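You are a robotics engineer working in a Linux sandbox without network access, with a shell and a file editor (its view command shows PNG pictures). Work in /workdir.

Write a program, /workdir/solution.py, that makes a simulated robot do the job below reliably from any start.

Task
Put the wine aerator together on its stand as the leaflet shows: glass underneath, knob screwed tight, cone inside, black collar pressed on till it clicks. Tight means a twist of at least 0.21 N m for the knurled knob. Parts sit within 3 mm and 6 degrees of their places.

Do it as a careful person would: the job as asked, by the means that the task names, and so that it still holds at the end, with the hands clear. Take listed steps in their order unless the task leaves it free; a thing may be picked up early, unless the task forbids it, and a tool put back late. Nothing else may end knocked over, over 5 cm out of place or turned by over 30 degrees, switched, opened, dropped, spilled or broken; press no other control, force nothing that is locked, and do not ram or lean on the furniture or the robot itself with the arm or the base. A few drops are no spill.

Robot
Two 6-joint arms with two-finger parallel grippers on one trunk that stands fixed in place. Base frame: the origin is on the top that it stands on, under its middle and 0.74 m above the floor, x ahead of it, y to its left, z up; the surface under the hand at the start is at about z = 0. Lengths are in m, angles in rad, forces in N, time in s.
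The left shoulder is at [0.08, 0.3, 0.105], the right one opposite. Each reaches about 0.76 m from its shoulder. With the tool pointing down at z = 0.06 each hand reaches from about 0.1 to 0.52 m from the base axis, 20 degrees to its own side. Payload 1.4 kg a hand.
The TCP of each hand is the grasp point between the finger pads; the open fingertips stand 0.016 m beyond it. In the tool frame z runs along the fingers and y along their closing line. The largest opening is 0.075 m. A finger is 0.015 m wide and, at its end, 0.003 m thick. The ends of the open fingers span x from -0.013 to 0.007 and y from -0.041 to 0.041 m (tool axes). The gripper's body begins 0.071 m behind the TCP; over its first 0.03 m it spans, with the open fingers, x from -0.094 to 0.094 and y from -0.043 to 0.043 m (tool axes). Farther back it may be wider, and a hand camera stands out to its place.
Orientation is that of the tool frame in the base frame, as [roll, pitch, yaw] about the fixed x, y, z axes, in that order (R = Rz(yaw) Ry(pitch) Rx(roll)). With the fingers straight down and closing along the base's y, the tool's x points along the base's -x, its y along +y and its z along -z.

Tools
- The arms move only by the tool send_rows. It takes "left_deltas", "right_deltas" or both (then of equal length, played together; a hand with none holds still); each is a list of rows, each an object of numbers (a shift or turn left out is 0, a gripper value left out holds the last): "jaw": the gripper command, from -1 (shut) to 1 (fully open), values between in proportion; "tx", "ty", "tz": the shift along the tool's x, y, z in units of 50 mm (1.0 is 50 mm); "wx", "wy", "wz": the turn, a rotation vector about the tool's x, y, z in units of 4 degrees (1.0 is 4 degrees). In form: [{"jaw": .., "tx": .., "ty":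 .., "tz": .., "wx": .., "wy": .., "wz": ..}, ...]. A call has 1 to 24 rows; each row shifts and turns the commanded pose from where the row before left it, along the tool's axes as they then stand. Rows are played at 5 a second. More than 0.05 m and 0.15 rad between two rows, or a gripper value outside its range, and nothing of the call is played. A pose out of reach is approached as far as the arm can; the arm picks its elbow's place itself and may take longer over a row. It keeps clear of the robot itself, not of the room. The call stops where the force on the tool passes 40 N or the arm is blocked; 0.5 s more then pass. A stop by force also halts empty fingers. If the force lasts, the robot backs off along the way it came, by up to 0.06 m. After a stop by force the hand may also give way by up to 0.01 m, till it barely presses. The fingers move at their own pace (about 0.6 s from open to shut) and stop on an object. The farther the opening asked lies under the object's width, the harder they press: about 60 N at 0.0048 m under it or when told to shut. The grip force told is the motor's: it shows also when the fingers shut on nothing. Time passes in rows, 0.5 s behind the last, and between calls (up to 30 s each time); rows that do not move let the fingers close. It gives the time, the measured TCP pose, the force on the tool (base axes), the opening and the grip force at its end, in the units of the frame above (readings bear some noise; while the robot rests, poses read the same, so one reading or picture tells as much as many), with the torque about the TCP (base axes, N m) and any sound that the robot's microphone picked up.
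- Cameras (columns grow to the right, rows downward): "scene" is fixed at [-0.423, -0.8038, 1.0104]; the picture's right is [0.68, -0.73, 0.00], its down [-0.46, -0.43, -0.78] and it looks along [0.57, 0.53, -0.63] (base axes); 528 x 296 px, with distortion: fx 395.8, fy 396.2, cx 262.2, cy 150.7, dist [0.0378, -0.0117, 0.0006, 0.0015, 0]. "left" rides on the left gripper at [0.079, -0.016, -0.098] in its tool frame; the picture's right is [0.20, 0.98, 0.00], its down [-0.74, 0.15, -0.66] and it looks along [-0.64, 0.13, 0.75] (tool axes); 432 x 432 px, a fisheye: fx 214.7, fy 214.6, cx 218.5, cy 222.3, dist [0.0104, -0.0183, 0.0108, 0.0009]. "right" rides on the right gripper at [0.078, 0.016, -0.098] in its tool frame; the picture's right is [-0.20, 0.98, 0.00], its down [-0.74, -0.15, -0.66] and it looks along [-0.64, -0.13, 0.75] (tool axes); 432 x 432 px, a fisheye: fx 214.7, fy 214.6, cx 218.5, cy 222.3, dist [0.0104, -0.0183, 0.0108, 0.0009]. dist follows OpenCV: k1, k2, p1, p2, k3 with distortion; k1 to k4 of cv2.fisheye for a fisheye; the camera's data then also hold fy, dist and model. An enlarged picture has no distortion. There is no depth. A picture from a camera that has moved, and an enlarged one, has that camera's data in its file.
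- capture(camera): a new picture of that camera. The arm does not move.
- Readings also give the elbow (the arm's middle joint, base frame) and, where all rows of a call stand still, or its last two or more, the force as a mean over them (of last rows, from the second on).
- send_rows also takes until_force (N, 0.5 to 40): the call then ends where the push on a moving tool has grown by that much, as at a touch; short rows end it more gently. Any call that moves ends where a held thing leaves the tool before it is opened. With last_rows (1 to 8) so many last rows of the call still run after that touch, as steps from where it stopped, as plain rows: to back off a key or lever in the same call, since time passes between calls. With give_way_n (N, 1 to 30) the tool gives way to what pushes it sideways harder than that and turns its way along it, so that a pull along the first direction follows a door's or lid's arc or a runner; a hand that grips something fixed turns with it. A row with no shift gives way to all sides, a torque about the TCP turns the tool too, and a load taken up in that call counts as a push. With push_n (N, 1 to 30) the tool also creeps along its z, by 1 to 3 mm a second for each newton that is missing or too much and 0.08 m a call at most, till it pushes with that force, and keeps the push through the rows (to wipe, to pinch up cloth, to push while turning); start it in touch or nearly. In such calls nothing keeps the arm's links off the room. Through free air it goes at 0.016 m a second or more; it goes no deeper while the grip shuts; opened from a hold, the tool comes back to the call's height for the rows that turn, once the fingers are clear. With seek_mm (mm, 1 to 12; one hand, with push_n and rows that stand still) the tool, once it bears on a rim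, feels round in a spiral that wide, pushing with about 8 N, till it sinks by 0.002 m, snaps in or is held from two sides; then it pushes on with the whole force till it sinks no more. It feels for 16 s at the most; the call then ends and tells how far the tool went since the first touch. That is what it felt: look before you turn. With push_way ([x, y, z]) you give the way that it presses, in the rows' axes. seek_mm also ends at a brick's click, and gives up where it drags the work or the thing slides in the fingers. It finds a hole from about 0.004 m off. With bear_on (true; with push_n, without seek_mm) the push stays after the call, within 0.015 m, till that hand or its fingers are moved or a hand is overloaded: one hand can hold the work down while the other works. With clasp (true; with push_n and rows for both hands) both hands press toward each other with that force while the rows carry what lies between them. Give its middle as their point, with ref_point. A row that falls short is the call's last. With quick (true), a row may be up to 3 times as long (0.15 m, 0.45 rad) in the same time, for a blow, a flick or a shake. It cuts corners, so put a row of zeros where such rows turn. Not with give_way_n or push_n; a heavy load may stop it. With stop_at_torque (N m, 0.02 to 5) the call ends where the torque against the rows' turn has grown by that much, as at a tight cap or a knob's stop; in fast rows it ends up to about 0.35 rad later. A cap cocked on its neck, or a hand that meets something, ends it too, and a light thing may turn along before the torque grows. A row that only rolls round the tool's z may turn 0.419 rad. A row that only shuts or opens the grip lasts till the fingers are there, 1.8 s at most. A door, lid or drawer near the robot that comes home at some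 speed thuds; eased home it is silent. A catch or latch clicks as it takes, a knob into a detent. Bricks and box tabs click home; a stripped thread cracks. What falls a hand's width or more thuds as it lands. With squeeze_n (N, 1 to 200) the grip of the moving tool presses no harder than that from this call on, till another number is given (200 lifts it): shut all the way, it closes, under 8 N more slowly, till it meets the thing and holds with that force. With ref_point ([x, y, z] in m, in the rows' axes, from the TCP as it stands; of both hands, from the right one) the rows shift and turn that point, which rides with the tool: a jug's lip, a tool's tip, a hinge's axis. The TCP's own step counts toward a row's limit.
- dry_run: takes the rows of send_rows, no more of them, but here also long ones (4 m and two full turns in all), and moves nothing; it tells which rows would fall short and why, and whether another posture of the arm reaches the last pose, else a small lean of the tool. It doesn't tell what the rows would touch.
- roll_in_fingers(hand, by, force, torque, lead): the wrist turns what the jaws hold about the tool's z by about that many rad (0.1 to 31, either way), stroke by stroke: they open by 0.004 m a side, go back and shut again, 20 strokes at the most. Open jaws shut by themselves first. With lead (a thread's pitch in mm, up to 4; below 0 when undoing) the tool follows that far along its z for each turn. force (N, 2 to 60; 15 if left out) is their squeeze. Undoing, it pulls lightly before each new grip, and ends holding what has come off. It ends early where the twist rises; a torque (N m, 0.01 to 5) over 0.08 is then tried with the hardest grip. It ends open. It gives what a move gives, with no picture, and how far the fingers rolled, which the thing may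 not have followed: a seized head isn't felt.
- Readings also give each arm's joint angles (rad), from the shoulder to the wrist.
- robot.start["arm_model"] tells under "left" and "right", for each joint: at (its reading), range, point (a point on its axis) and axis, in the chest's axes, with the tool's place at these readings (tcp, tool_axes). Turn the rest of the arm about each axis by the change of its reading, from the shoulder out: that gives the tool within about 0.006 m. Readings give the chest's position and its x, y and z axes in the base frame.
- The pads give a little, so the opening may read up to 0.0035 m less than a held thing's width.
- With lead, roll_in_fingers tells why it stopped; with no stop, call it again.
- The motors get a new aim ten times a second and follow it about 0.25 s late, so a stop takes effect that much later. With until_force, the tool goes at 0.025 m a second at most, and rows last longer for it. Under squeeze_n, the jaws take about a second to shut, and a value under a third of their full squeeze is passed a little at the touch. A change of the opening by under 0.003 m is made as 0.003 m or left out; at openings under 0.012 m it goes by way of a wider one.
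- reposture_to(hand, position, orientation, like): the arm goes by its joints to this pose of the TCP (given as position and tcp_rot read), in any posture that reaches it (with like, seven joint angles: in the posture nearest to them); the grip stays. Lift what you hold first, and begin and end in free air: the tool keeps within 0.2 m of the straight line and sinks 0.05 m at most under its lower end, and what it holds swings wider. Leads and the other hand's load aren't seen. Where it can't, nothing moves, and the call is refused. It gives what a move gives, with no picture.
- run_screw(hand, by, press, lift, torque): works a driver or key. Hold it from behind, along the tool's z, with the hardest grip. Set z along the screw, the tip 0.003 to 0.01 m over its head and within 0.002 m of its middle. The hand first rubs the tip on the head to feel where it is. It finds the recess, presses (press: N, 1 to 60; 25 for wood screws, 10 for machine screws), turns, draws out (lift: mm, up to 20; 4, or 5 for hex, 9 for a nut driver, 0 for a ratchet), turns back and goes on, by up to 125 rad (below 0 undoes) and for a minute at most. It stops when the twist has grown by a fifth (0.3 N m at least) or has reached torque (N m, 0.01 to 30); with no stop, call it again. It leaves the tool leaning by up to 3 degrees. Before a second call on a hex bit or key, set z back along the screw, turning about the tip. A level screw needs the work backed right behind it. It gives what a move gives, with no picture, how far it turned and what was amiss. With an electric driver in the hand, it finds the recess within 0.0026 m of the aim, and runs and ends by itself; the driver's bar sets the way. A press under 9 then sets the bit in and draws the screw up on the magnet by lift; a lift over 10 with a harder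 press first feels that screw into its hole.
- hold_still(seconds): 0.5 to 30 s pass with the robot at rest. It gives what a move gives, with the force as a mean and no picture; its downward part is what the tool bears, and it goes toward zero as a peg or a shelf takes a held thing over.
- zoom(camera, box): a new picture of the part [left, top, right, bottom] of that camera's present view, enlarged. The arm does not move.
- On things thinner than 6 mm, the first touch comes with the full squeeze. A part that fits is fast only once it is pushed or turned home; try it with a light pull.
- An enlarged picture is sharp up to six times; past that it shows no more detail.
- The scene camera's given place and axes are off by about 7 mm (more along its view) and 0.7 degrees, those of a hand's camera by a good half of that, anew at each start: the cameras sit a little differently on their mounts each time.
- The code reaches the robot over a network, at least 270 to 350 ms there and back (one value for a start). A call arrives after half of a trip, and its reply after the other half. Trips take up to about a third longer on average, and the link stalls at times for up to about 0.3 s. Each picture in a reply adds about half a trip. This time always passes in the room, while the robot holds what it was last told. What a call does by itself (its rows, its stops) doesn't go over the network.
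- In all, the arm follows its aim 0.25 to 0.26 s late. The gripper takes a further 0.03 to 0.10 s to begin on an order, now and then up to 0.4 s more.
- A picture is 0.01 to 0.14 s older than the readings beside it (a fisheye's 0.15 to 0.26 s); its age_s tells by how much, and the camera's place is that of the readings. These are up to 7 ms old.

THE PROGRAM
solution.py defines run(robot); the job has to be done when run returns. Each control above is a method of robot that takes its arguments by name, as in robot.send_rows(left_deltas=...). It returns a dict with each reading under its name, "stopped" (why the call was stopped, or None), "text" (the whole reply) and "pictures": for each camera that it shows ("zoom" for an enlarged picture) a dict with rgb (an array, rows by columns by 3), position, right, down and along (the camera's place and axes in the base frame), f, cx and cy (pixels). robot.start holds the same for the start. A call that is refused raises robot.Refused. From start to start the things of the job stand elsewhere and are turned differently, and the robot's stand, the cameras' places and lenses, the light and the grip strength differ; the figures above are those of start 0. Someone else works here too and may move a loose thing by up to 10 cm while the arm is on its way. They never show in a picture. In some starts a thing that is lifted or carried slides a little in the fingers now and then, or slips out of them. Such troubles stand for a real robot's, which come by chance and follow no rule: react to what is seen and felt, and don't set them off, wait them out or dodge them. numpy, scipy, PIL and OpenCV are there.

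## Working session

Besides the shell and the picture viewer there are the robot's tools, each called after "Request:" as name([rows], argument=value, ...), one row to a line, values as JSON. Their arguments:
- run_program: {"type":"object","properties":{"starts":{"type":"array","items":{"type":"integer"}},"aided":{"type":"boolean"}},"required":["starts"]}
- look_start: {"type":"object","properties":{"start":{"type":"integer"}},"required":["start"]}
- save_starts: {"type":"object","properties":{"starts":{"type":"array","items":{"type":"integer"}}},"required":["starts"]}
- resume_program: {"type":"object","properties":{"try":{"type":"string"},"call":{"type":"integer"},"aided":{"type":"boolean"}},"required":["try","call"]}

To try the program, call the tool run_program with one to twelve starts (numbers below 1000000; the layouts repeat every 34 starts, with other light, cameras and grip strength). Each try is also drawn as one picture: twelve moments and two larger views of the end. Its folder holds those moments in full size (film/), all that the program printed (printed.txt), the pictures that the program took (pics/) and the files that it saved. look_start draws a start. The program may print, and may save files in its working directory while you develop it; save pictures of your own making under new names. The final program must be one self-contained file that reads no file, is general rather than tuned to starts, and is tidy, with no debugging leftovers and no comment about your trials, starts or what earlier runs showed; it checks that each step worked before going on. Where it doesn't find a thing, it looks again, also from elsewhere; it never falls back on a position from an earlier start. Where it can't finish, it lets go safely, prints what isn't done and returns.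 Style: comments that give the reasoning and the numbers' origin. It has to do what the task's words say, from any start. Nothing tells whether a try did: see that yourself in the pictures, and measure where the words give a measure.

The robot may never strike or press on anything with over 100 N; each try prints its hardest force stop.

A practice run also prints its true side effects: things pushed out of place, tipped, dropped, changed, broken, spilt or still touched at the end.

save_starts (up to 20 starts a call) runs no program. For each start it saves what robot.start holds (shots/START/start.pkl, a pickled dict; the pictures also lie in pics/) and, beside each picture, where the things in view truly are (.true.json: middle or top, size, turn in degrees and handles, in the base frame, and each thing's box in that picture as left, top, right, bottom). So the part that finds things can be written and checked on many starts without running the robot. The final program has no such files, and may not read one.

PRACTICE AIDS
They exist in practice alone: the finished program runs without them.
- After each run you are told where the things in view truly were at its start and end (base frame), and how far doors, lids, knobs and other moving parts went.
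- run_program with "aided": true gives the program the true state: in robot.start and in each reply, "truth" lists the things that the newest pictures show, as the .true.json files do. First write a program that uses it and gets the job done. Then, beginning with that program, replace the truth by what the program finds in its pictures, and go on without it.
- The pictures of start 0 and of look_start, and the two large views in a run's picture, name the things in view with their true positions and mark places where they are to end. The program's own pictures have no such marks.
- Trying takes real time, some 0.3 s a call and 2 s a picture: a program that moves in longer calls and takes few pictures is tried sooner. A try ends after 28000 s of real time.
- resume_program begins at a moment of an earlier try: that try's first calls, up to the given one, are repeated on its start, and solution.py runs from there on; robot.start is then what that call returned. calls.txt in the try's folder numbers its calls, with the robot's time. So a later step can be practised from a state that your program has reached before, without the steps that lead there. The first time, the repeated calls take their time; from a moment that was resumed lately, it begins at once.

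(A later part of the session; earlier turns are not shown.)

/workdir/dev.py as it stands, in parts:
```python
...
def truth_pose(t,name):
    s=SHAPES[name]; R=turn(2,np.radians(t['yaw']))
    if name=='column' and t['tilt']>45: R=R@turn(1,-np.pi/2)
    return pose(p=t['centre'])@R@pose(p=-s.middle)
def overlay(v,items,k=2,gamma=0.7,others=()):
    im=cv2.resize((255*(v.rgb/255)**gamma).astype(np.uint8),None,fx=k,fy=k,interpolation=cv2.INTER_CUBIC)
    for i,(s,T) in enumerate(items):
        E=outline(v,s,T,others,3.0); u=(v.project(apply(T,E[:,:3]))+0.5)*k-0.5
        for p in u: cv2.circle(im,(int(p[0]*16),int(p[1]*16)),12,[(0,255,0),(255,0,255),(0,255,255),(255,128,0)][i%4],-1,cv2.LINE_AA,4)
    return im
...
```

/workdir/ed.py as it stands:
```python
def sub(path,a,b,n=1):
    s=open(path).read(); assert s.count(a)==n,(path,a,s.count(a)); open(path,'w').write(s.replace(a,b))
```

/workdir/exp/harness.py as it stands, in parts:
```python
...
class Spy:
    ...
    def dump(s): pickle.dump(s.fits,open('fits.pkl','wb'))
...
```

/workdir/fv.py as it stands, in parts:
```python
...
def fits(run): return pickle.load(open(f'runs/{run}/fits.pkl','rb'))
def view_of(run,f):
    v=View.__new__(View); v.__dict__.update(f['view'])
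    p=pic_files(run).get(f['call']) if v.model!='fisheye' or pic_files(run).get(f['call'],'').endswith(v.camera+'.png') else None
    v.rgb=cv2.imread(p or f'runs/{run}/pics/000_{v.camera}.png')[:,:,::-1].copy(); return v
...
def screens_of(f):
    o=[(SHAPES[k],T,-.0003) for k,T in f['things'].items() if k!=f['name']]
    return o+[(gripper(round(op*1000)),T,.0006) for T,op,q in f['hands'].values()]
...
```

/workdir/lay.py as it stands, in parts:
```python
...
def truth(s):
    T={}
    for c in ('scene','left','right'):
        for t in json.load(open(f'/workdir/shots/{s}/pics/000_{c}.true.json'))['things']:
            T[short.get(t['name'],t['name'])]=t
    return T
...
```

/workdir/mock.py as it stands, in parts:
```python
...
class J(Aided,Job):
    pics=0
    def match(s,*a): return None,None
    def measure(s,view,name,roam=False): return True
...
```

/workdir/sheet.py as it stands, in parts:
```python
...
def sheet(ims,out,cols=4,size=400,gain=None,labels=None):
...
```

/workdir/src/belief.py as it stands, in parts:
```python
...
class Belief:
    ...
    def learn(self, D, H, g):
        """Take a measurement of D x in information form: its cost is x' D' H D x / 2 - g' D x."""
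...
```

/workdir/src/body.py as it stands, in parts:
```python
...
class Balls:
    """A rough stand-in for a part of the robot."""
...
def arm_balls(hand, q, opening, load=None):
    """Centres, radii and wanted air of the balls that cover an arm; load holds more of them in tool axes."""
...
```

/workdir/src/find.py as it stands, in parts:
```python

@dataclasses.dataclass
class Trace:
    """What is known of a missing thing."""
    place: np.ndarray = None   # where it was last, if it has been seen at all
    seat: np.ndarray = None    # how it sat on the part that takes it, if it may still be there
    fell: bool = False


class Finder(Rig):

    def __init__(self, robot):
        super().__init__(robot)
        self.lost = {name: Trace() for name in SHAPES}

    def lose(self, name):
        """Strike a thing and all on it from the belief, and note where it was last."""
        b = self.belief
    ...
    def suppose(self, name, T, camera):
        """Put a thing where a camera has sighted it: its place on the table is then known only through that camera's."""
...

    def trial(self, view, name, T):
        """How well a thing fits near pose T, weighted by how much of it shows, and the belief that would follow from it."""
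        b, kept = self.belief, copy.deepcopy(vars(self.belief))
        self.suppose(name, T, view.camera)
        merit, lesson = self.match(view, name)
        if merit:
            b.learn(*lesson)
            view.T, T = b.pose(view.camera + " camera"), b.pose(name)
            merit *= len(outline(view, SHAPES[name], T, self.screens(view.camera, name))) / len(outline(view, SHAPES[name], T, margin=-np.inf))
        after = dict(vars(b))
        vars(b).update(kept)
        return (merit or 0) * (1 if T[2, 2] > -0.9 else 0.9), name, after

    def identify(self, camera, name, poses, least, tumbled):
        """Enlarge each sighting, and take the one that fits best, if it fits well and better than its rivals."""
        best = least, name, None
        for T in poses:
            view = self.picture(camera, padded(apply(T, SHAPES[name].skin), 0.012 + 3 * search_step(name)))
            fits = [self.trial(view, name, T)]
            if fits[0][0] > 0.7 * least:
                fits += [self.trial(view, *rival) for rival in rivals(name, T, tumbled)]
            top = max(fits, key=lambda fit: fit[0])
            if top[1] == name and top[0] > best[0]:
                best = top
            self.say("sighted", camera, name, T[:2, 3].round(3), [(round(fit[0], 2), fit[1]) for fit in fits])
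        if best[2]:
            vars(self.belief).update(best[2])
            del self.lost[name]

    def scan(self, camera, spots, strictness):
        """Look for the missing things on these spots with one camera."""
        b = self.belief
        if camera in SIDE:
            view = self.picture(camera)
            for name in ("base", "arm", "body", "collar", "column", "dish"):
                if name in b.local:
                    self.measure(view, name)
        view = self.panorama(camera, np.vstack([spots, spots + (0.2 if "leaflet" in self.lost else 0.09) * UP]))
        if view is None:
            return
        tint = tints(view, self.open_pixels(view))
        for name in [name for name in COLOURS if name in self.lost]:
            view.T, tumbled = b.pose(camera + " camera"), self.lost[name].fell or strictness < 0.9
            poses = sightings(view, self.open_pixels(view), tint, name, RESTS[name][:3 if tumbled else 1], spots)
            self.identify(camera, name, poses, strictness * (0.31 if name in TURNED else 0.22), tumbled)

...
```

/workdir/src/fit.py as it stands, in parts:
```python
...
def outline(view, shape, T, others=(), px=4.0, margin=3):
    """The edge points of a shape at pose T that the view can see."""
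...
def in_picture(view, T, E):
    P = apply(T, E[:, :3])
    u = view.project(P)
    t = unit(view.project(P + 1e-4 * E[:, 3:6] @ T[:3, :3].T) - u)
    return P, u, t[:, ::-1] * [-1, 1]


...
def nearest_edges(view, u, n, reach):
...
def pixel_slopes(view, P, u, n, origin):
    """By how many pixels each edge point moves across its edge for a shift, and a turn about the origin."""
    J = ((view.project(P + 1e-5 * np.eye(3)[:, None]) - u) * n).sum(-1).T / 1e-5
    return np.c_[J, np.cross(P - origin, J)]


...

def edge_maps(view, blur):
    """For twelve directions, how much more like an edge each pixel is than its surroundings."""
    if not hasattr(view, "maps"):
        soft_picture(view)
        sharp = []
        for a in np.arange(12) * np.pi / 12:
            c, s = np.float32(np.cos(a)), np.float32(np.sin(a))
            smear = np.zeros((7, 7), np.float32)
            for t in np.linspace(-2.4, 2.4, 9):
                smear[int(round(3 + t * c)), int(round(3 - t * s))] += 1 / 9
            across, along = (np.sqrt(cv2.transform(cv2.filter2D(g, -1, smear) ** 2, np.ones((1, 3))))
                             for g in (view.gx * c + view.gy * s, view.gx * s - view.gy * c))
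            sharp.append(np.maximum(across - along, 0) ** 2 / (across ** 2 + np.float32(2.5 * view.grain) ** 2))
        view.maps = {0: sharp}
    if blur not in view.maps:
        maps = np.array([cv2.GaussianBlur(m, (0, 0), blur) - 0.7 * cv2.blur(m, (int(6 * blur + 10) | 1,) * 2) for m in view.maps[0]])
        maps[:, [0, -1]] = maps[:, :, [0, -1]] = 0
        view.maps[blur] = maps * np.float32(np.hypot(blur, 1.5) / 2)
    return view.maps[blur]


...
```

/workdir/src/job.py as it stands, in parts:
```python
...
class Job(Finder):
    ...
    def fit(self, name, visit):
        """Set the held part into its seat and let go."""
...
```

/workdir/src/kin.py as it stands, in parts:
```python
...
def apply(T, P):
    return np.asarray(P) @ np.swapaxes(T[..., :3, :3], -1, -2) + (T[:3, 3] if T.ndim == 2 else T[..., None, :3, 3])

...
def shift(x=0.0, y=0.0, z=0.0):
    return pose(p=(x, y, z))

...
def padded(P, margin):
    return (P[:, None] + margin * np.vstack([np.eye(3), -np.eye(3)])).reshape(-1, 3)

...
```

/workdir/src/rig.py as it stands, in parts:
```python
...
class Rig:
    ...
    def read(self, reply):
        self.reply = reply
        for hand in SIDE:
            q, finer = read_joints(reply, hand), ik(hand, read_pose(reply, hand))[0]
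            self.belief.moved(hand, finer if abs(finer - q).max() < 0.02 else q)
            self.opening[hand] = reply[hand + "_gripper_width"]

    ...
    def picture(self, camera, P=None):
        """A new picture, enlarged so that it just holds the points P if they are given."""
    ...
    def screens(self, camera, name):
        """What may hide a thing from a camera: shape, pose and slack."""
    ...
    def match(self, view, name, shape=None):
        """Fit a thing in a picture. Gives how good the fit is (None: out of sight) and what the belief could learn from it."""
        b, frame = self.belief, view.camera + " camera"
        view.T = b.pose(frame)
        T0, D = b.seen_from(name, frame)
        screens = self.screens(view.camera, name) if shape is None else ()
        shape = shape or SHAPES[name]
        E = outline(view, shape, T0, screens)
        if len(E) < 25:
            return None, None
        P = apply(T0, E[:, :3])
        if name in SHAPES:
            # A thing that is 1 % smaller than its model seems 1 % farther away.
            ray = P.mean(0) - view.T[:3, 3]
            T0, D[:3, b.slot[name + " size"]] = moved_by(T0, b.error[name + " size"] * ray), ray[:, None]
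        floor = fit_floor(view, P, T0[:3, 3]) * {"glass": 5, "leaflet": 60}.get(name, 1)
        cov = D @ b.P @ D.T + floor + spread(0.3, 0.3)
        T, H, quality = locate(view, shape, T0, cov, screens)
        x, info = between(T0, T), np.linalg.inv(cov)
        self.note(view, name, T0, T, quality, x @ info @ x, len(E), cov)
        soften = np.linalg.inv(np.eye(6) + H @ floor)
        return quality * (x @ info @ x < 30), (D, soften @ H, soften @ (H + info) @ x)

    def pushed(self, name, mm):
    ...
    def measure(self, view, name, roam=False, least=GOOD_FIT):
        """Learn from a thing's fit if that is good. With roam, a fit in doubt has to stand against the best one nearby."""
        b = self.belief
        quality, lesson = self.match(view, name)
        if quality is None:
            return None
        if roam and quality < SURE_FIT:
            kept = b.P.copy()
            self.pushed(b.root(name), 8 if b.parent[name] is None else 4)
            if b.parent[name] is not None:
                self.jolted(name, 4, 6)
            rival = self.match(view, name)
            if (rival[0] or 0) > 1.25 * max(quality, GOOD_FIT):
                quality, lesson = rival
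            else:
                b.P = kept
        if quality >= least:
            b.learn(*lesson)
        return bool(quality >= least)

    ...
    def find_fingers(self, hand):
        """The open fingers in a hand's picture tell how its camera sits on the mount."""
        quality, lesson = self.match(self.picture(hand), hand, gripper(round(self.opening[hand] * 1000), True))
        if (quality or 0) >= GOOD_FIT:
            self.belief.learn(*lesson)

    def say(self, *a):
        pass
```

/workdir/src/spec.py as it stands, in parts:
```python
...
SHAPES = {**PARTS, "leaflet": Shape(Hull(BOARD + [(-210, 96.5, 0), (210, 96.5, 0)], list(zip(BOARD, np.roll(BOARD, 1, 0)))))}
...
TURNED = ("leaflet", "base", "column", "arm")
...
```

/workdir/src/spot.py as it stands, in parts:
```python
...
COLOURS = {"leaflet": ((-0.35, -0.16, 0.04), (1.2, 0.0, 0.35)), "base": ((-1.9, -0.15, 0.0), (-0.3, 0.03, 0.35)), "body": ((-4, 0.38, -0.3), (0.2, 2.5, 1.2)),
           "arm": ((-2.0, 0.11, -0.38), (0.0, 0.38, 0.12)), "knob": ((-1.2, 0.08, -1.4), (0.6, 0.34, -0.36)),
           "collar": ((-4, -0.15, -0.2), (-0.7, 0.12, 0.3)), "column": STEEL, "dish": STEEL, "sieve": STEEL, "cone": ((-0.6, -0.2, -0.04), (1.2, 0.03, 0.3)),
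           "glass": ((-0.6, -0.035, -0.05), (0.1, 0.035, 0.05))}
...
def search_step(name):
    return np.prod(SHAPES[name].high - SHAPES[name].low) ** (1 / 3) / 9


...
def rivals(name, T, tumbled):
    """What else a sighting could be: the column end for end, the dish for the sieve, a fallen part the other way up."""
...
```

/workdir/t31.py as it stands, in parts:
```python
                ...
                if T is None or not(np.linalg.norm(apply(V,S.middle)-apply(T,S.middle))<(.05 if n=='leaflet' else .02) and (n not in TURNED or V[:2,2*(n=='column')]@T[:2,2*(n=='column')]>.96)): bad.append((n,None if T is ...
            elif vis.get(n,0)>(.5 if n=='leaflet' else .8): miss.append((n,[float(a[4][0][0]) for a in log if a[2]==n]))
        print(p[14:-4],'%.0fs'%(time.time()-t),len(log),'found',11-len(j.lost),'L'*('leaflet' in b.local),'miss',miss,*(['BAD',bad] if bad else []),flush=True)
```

```bash
cd /workdir && export OMP_NUM_THREADS=1 OPENBLAS_NUM_THREADS=1; ulimit -v 2500000; for s in 97 100 74; do echo == $s; grep "sighted.* column" runs/039_start$s/log.txt | sed 's/np.float64//g' | cut -c1-170; done; for s in 71 86; do echo == $s; grep "sighted.* leaflet" runs/039_start$s/log.txt | sed 's/np.float64//g'| cut -c1-170; done
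python - <<'E'
from fv import *
ims=[];lab=[]
for s,n in ((97,'column'),(100,'column'),(74,'column'),(71,'leaflet'),(86,'leaflet')):
    run=f'039_start{s}'; F=[f for f in fits(run) if f['name']==n and f['q']>.3]
    seen={}
    for f in F:
        if f['call'] not in seen or f['q']>seen[f['call']]['q']: seen[f['call']]=f
    for f in list(seen.values())[:4]:
        v=view_of(run,f); ims.append(overlay(v,[(SHAPES[n],f['T'])],2,.7)); lab.append('%d @%d %s %.2f'%(s,f['call'],v.camera,f['q']))
sheet(ims,'tmp/a.png',4,440,labels=lab)
E
```

```text
== 97
 27    0s cpu   8 sighted scene column [-0.062  0.12 ] [((0.32), 'column'), ((0.28), 'column'), ((0.13), 'column')]
 28    0s cpu   9 sighted scene column [-0.085  0.449] [((0.31), 'column'), ((0.29), 'column'), ((0.14), 'column')]
 29    0s cpu  10 sighted scene column [-0.067 -0.017] [((0.28), 'column'), ((0.31), 'column'), ((0.32), 'column')]
== 100
 36    0s cpu  13 sighted scene column [ 0.552 -0.596] [((0.34), 'column'), ((0.31), 'column'), ((0.32), 'column')]
 37    0s cpu  13 sighted scene column [ 0.609 -0.681] [((0.14), 'column')]
 38    0s cpu  13 sighted scene column [ 0.64  -0.721] [((0.27), 'column'), ((0.29), 'column'), ((0.29), 'column')]
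== 74
 26    0s cpu  11 sighted scene column [ 0.196 -0.685] [((0.31), 'column'), ((0.24), 'column'), ((0.27), 'column')]
 27    0s cpu  11 sighted scene column [ 0.183 -0.627] [((0.31), 'column'), ((0.28), 'column'), ((0.28), 'column')]
 28    0s cpu  12 sighted scene column [ 0.225 -0.808] [((0.27), 'column'), ((0.31), 'column'), ((0.3), 'column')]
== 71
 29    0s cpu   3 sighted scene leaflet [0.684 0.27 ] [((0.32), 'leaflet')]
 30    0s cpu   3 sighted scene leaflet [-0.057  0.208] [((0.33), 'leaflet')]
== 86
 23    0s cpu   3 sighted scene leaflet [-0.088 -0.595] [((0.51), 'leaflet')]
```

View /workdir/tmp/a.png

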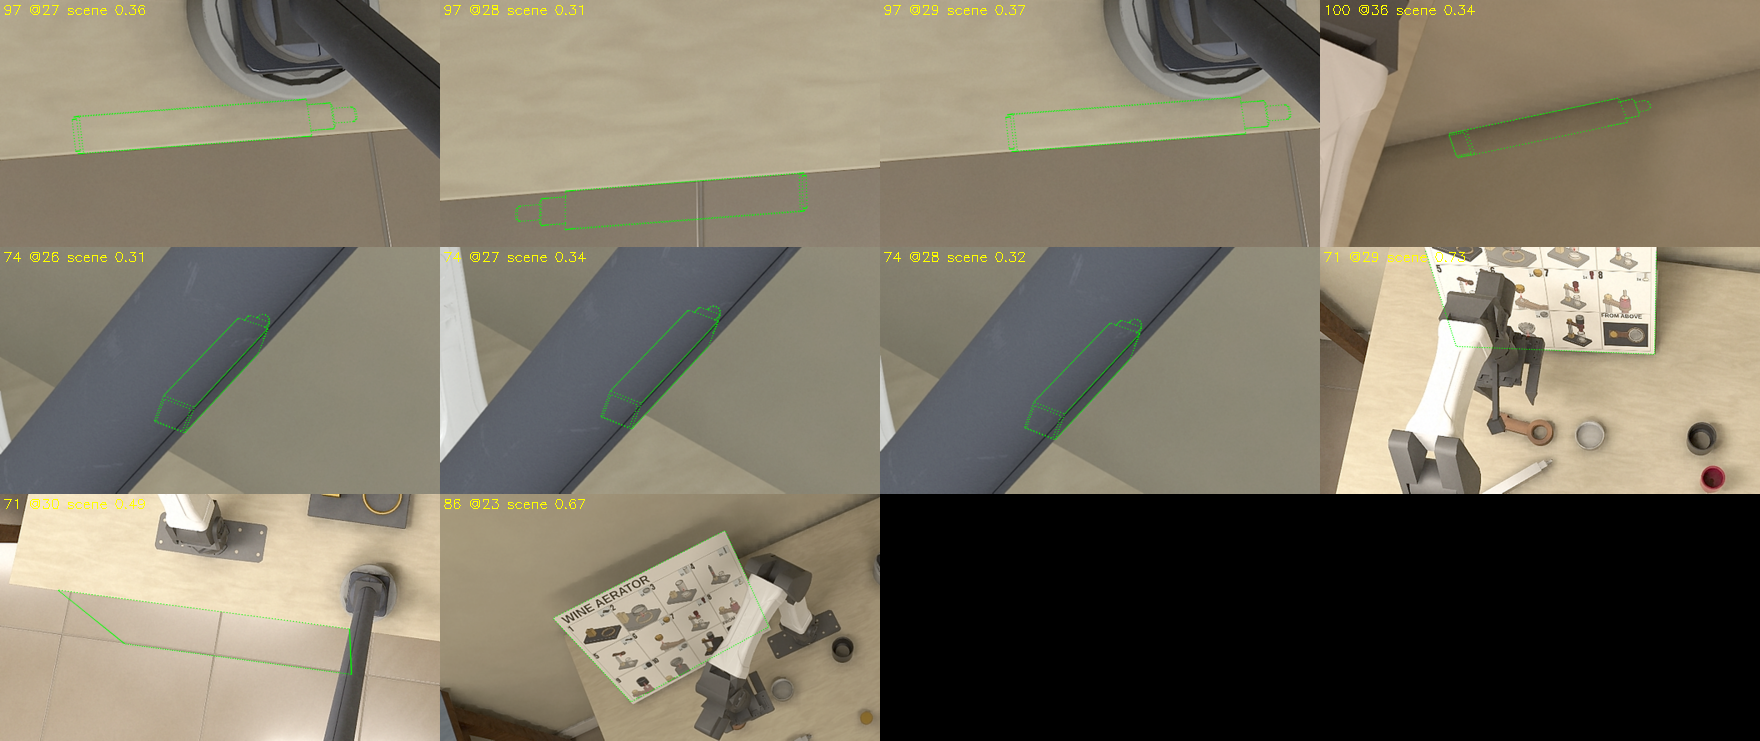

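```bash
cd /workdir && export OMP_NUM_THREADS=1 OPENBLAS_NUM_THREADS=1; ulimit -v 2500000; cat > t33.py <<'E'
from fv import *
import scipy.linalg as sl, re
def support(v,S,T,sc):
    E=outline(v,S,T,sc,3.0)
    if len(E)<20: return 0,0,0
    P,u,n=in_picture(v,T,E); d,w=nearest_edges(v,u,n,1.5); k=w/(1+(d/.5)**2)**2*E[:,6]; J=pixel_slopes(v,P,u,n,T[:3,3])[:,:3]
    vis=len(E)/len(outline(v,S,T,(),3.,-np.inf))
    return k.sum()/E[:,6].sum(), sl.eigh((J.T*k)@J,(J.T*E[:,6])@J+1e-9*np.eye(3))[0][0], vis
rec=[]
for s in (69,77,86,87,80,97,100,93,90,71,74,78):
    run=f'039_start{s}'; calls={int(l.split()[0]) for l in open(f'runs/{run}/log.txt') if 'sighted' in l}; F=fits(run); truth=F[-1]['truth']
    for f in F:
        if f['call'] in calls and f['q']>.13 and f['name'] in truth:
            n=f['name']; S=SHAPES[n]; v=view_of(run,f); t=truth[n]; U=truth_pose(t,n); T=f['T']
            ok=np.linalg.norm(apply(T,S.middle)-t['centre'])<.05 and (n not in TURNED or T[:2,2*(n=='column')]@U[:2,2*(n=='column')]>.9)
            near=np.linalg.norm(apply(T,S.middle)-t['centre'])<.1
            sc=screens_of(f)+[(Balls(*arm_balls(h,q,op)[:2]),np.eye(4),0.) for h,(_,op,q) in f['hands'].items() if h!=v.camera]
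            rec.append((n,ok,near,s,f['call'],v.camera,*support(v,S,T,sc)))
pickle.dump(rec,open('tmp/sup.pkl','wb'))
for n in COLOURS:
    for lab,sel in (('true',lambda r:r[1]),('flip',lambda r:not r[1] and r[2]),('false',lambda r:not r[2])):
        rr=sorted([r for r in rec if r[0]==n and sel(r)],key=lambda r:r[7]*(1 if lab=='true' else -1))
        if rr: print('%-8s %-5s %3d'%(n,lab,len(rr)),' '.join('%s%.2f/%.2f/%.1f'%(r[5][0],*r[6:]) for r in rr[:8]))
E
timeout 550 python t33.py
```

```text
leaflet  true   11 s0.50/0.12/0.8 s0.66/0.19/0.9 s0.63/0.25/0.8 s0.59/0.28/0.7 s0.57/0.34/1.0 s0.66/0.39/0.8 s0.73/0.44/0.4 s0.61/0.46/1.0
leaflet  flip    1 s0.53/0.19/1.0
leaflet  false   4 s0.37/0.11/0.4 s0.40/0.05/1.0 s0.27/0.01/0.9 s0.20/0.00/1.0
base     true   26 s0.13/0.04/1.0 s0.15/0.05/1.0 s0.19/0.06/1.0 s0.24/0.11/1.0 s0.43/0.22/1.0 s0.36/0.28/0.9 s0.41/0.33/1.0 s0.42/0.35/1.0
base     flip   33 s0.26/0.22/1.0 s0.27/0.22/1.0 s0.24/0.22/1.0 s0.25/0.21/1.0 s0.24/0.20/1.0 s0.23/0.20/1.0 s0.30/0.20/1.0 s0.24/0.20/1.0
base     false   1 s0.28/0.16/0.9
body     true   12 l0.49/0.31/1.0 s0.36/0.32/1.0 l0.49/0.33/1.0 s0.46/0.37/1.0 l0.53/0.40/1.0 s0.46/0.42/1.0 s0.47/0.43/1.0 s0.55/0.45/1.0
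arm      true   14 s0.28/0.19/1.0 s0.47/0.19/0.8 s0.28/0.20/1.0 s0.45/0.20/0.7 r0.35/0.31/1.0 s0.41/0.31/1.0 s0.32/0.32/1.0 s0.42/0.32/1.0
arm      flip   17 s0.41/0.38/0.6 s0.36/0.34/0.6 r0.33/0.28/0.6 s0.27/0.22/0.7 s0.33/0.18/0.7 s0.32/0.17/0.8 s0.29/0.14/0.6 s0.35/0.13/0.7
arm      false   1 s0.38/0.30/0.6
knob     true   12 l0.23/0.14/1.0 s0.38/0.27/1.0 s0.38/0.30/1.0 s0.41/0.32/1.0 s0.38/0.32/1.0 s0.42/0.34/1.0 s0.44/0.34/1.0 s0.40/0.35/1.0
collar   true   12 s0.34/0.26/1.0 l0.28/0.27/1.0 s0.37/0.31/1.0 s0.38/0.31/1.0 s0.36/0.31/1.0 s0.38/0.32/1.0 s0.38/0.33/1.0 s0.38/0.34/1.0
column   true   21 s0.43/0.02/1.0 l0.26/0.02/0.7 s0.47/0.03/1.0 s0.47/0.09/1.0 s0.54/0.14/1.0 s0.43/0.16/1.0 s0.55/0.17/1.0 l0.35/0.18/0.8
column   flip   24 s0.58/0.28/0.7 r0.36/0.21/1.0 r0.33/0.19/1.0 s0.51/0.17/1.0 s0.36/0.16/1.0 s0.49/0.16/1.0 s0.46/0.13/1.0 r0.36/0.13/1.0
column   false  71 s0.24/0.05/1.0 s0.36/0.04/0.8 s0.30/0.02/1.0 s0.28/0.02/1.0 s0.17/0.02/0.9 s0.31/0.02/1.0 s0.26/0.02/0.9 s0.26/0.02/0.6
dish     true   12 s0.43/0.25/1.0 s0.41/0.30/1.0 s0.40/0.32/1.0 s0.42/0.39/1.0 s0.49/0.44/1.0 s0.53/0.45/1.0 s0.52/0.46/1.0 s0.54/0.46/1.0
dish     false  15 l0.17/0.12/1.0 s0.15/0.12/1.0 s0.18/0.11/1.0 s0.17/0.11/1.0 s0.14/0.10/1.0 s0.13/0.10/1.0 s0.15/0.09/1.0 s0.15/0.09/1.0
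sieve    true   13 s0.28/0.07/1.0 s0.27/0.10/0.9 r0.36/0.26/1.0 s0.40/0.28/1.0 l0.41/0.30/1.0 s0.40/0.35/1.0 s0.42/0.35/1.0 s0.43/0.36/1.0
sieve    false  11 s0.24/0.19/1.0 s0.21/0.17/1.0 s0.18/0.15/1.0 s0.20/0.14/1.0 l0.17/0.14/1.0 s0.21/0.14/1.0 s0.20/0.13/1.0 s0.20/0.12/1.0
cone     true   12 s0.28/0.16/1.0 s0.36/0.20/1.0 s0.30/0.21/1.0 s0.36/0.24/1.0 s0.34/0.25/1.0 s0.35/0.26/1.0 s0.37/0.26/1.0 s0.34/0.28/1.0
glass    true   12 s0.23/0.05/1.0 s0.31/0.12/1.0 s0.31/0.13/1.0 s0.36/0.14/1.0 s0.37/0.16/0.9 r0.38/0.25/0.9 s0.44/0.26/0.9 l0.45/0.29/1.0
glass    flip    1 s0.16/0.01/1.0
glass    false   2 s0.14/0.04/1.0 s0.19/0.01/1.0
```

```bash
cd /workdir && export OMP_NUM_THREADS=1 OPENBLAS_NUM_THREADS=1; ulimit -v 2500000; python - <<'E'
from ed import sub
sub('src/fit.py','''def edge_maps(view, blur):''','''def weakest_support(view, E, T):
    """The share of an outline that lies on edges, among those of its points that hold it against the least resisted shift.

    One long straight edge, the table's say, bears out a third of the column's outline, but next to nothing of this."""
    P, u, n = in_picture(view, T, E)
    d, w = nearest_edges(view, u, n, 1.5)
    J = pixel_slopes(view, P, u, n, T[:3, 3])[:, :3]
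    return np.linalg.eigvals(np.linalg.pinv(J.T @ J) @ (J.T * w / (1 + 4 * d * d) ** 2) @ J).real.min()


def edge_maps(view, blur):''')
sub('src/rig.py','''        if len(E) < 25:
            return None, None''','''        if len(E) < 25:
            return None, None, T0''')
sub('src/rig.py','soften @ (H + info) @ x)\n','soften @ (H + info) @ x), T\n')
sub('src/rig.py','quality, lesson = self.match(view, name)','quality, lesson, _ = self.match(view, name)')
sub('src/rig.py','quality, lesson = rival','quality, lesson, _ = rival')
sub('src/rig.py','quality, lesson = self.match(self.picture','quality, lesson, _ = self.match(self.picture')
sub('mock.py','return None,None','return None,None,None')
s=open('src/find.py').read()
a=s.index('    def trial('); b=s.index('    def scan(')
s=s[:a]+'''    def trial(self, view, name, T):
        """Fit a thing near pose T. The merit grows with how well it fits all round, and with how much of it shows."""
        b, kept = self.belief, copy.deepcopy(vars(self.belief))
        self.suppose(name, T, view.camera)
        merit, lesson, T = self.match(view, name)
        if merit:
            E = outline(view, SHAPES[name], T, self.screens(view.camera, name), 3.0)
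            shown = len(E) / len(outline(view, SHAPES[name], T, (), 3.0, -np.inf))
            merit = (merit / 2 + weakest_support(view, E, T)) * shown ** (0.5 if name == "leaflet" else 1)
            b.learn(*lesson)
        after = dict(vars(b))
        vars(b).update(kept)
        return Trial(merit or 0, name, T, after)

    def identify(self, camera, name, poses, least, tumbled):
        """Enlarge each sighting, and take the one that fits best, if it fits well and a tenth better than anything unlike it."""
        sure = []
        for T in poses:
            view = self.picture(camera, padded(apply(T, SHAPES[name].skin), 0.012 + 3 * search_step(name)))
            trials = [self.trial(view, name, T)]
            if trials[0].merit > 0.5 * least:
                trials += [self.trial(view, *rival) for rival in rivals(name, T, tumbled)]
            top = max(trials, key=lambda trial: trial.merit)
            if top.name == name and top.merit > max([least] + [1.1 * trial.merit for trial in trials if trial.unlike(top)]):
                sure.append(top)
            self.say("sighted", camera, name, T[:2, 3].round(3), [(round(float(t.merit), 2), t.name) for t in trials])
        if sure:
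            vars(self.belief).update(max(sure, key=lambda trial: trial.merit).belief)
            del self.lost[name]

'''+s[b:]
s=s.replace('''class Finder(Rig):''','''@dataclasses.dataclass
class Trial:
    """A guess at what a picture shows, with the belief that would follow from it."""
    merit: float
    name: str
    T: np.ndarray
    belief: dict

    def unlike(self, other):
        axis = 0 if self.name in ("base", "arm") else 2
        return self.name != other.name or self.T[:3, axis] @ other.T[:3, axis] < 0


class Finder(Rig):''')
s=s.replace('(0.31 if name in TURNED else 0.22)','(0.31 if name in TURNED else 0.25)')
open('src/find.py','w').write(s)
sub('t31.py','float(a[4][0][0])','a[4]')
E
(timeout 570 python t31.py 038_start{46,59,65,47,49,51} > tmp/o1.txt 2>&1 &  timeout 570 python t31.py 038_start{52,50,48,53,56,60} > tmp/o2.txt 2>&1; wait); cat tmp/o1.txt tmp/o2.txt | sed 's/pano_//; s/np.float64//g' | grep -v -e 'miss \[\]$' -e 'scene_[12]' | cut -c1-250; grep -h scene_0 tmp/o[12].txt | cut -c1-50; grep -c BAD tmp/o[12].txt
```

```text
46/90_right_2 7s 14 found 4 L miss [('dish', [[(0.17, 'dish'), (0.14, 'sieve')]]), ('column', [[(0.03, 'column')], [(0.04, 'column')], [(0.09, 'column')]]), ('body', []), ('collar', []), ('sieve', [[(0.14, 'sieve'), (0.21, 'dish')]])]
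59/88_right_2 9s 15 found 8 L miss [('glass', [[(0.11, 'glass')], [(0.22, 'glass')], [(0.07, 'glass')]])]
65/65_left_1 7s 15 found 6  miss [('glass', [[(0.14, 'glass')], [(0.02, 'glass')], [(0.07, 'glass')]])]
65/87_right_2 20s 14 found 6  miss [('dish', [[(0.2, 'dish'), (0.2, 'sieve')]]), ('leaflet', [[(0.27, 'leaflet')]])]
47/67_right_1 6s 17 found 6 L miss [] BAD [('column', array([   4.8, -126.5,    0.5,    0.3,   -0.1,  179.9]), [(array([0.226, 0.328]), [(0.33, 'column'), (0.2, 'column'), (0.4, 'column')]), (array([0.231, 0.178]), [(0.23, 'column'), (0.4, 'column'),
47/90_left_2 9s 17 found 6  miss [('glass', [[(0.2, 'glass')], [(0.07, 'glass')], [(0.09, 'glass')]])]
49/40_right_0 3s 11 found 2  miss [('glass', [[(0.02, 'glass')], [(0.18, 'glass')], [(0.05, 'glass')]])]
49/88_right_2 8s 17 found 7 L miss [('column', [[(0.46, 'column'), (0.33, 'column'), (0.45, 'column')], [(0.45, 'column'), (0.48, 'column'), (0.49, 'column')]])]
51/62_right_1 10s 12 found 3 L miss [('glass', [[(0.03, 'glass')], [(0.02, 'glass')], [(0.01, 'glass')]]), ('arm', [[(0.09, 'arm')]])] BAD [('leaflet', array([-598.7,   26.7,    0.2,    0.1,    0.3,   -9.4]), [(array([0.066, 0.208]), [(0.46, 'leaflet
52/69_left_1 9s 22 found 2  miss [('base', [[(0.31, 'base'), (0.13, 'base'), (0.11, 'base')], [(0.12, 'base')], [(0.1, 'base')]]), ('dish', [[(0.17, 'dish'), (0.29, 'sieve')], [(0.23, 'dish'), (0.16, 'sieve')]]), ('glass', [[(0.09, 'glass')], [(0.02,
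50/25_scene_0 18s 16 found 9  miss [('leaflet', [[(0.29, 'leaflet')], [(0.18, 'leaflet')]])]
50/48_right_0 4s 16 found 1  miss [('glass', [[(0.25, 'glass')], [(0.09, 'glass')]])]
50/68_left_1 5s 12 found 2  miss [('glass', [[(0.19, 'glass')]])]
50/92_right_2 7s 20 found 7 L miss [('glass', [[(0.1, 'glass')], [(0.06, 'glass')], [(0.06, 'glass')]])]
48/70_left_1 9s 14 found 5  miss [('glass', [[(0.13, 'glass')], [(0.03, 'glass')], [(0.02, 'glass')]]), ('column', [[(0.05, 'column')], [(0.05, 'column')]])]
53/65_right_1 6s 10 found 1  miss [('column', [[(0.14, 'column')], [(0.12, 'column')]]), ('knob', [[(0.1, 'knob')]])]
53/87_left_2 9s 19 found 8 L miss [('glass', [[(0.22, 'glass')], [(0.02, 'glass')], [(0.03, 'glass')]]), ('body', [[(0.23, 'body')]])]
60/23_scene_0 10s 13 found 8 L miss [] BAD [('column', array([  17.7, -137.8,    9.2,    0. ,   -0.3, -179.7]), [(array([0.259, 0.221]), [(0.32, 'column'), (0.23, 'column'), (0.37, 'column')]), (array([0.286, 0.069]), [(0.23, 'column'), (0.34, 'colum
60/46_right_0 2s 12 found 2  miss [('glass', [[(0.22, 'glass')], [(0.02, 'glass')], [(0.04, 'glass')]])]
60/66_right_1 8s 20 found 5 L miss [('glass', [[(0.05, 'glass')], [(0.21, 'glass')], [(0.03, 'glass')]]), ('column', [[(0.55, 'column'), (0.46, 'column'), (0.51, 'column')], [(0.52, 'column'), (0.55, 'column'), (0.56, 'column')]])]
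60/85_left_2 6s 14 found 6  miss [('glass', [[(0.2, 'glass')], [(0.03, 'glass')], [(0.07, 'glass')]])]
46/pano_26_scene_0 12s 15 found 7 L miss []
59/pano_18_scene_0 14s 16 found 8 L miss []
65/pano_19_scene_0 11s 17 found 10 L miss []
47/pano_19_scene_0 8s 17 found 9 L miss []
49/pano_17_scene_0 7s 14 found 10 L miss []
51/pano_17_scene_0 8s 19 found 10 L miss []
52/pano_21_scene_0 13s 13 found 10 L miss []
50/pano_25_scene_0 18s 16 found 9  miss [('leaflet
48/pano_24_scene_0 9s 14 found 9 L miss []
53/pano_17_scene_0 8s 17 found 9 L miss []
56/pano_17_scene_0 7s 16 found 10 L miss []
60/pano_23_scene_0 10s 13 found 8 L miss [] BAD [(
tmp/o1.txt:2
tmp/o2.txt:2
```

```bash
cd /workdir && ls && wc -l src/*.py && cat tmp/o2.txt | grep -i bad
```

```text
dev.py
dims.py
ed.py
exp
fing.py
fv.py
lay.py
mk.sh
mock.py
pd.py
pics
rel.py
runs
sheet.py
shots
solution.py
src
st.py
start0
survey.py
t.py
t10.py
t11.py
t12.py
t13.py
t14.py
t15.py
t16.py
t17.py
t18.py
t19.py
t2.py
t20.py
t21.py
t22.py
t23.py
t24.py
t25.py
t26.py
t27.py
t28.py
t29.py
t3.py
t30.py
t31.py
t32.py
t33.py
t4.py
t5.py
t6.py
t7.py
t8.py
t9.py
tmp
   103 src/belief.py
    94 src/body.py
    50 src/cam.py
   233 src/find.py
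   183 src/fit.py
   393 src/job.py
   126 src/kin.py
    21 src/parts.py
   343 src/plan.py
   221 src/rig.py
   118 src/shape.py
    77 src/spec.py
   136 src/spot.py
  2098 total
56/pano_65_scene_2 2s 7 found 1 L miss [] BAD [('leaflet', array([-32.8, -99.6,  -0.5,   0.2,  -0. ,   0.6]), [(array([0.591, 0.239]), [(0.49, 'leaflet')])])]
60/pano_23_scene_0 10s 13 found 8 L miss [] BAD [('column', array([  17.7, -137.8,    9.2,    0. ,   -0.3, -179.7]), [(array([0.259, 0.221]), [(0.32, 'column'), (0.23, 'column'), (0.37, 'column')]), (array([0.286, 0.069]), [(0.23, 'column'), (0.34, 'column'), (0.31, 'column')])])]
```

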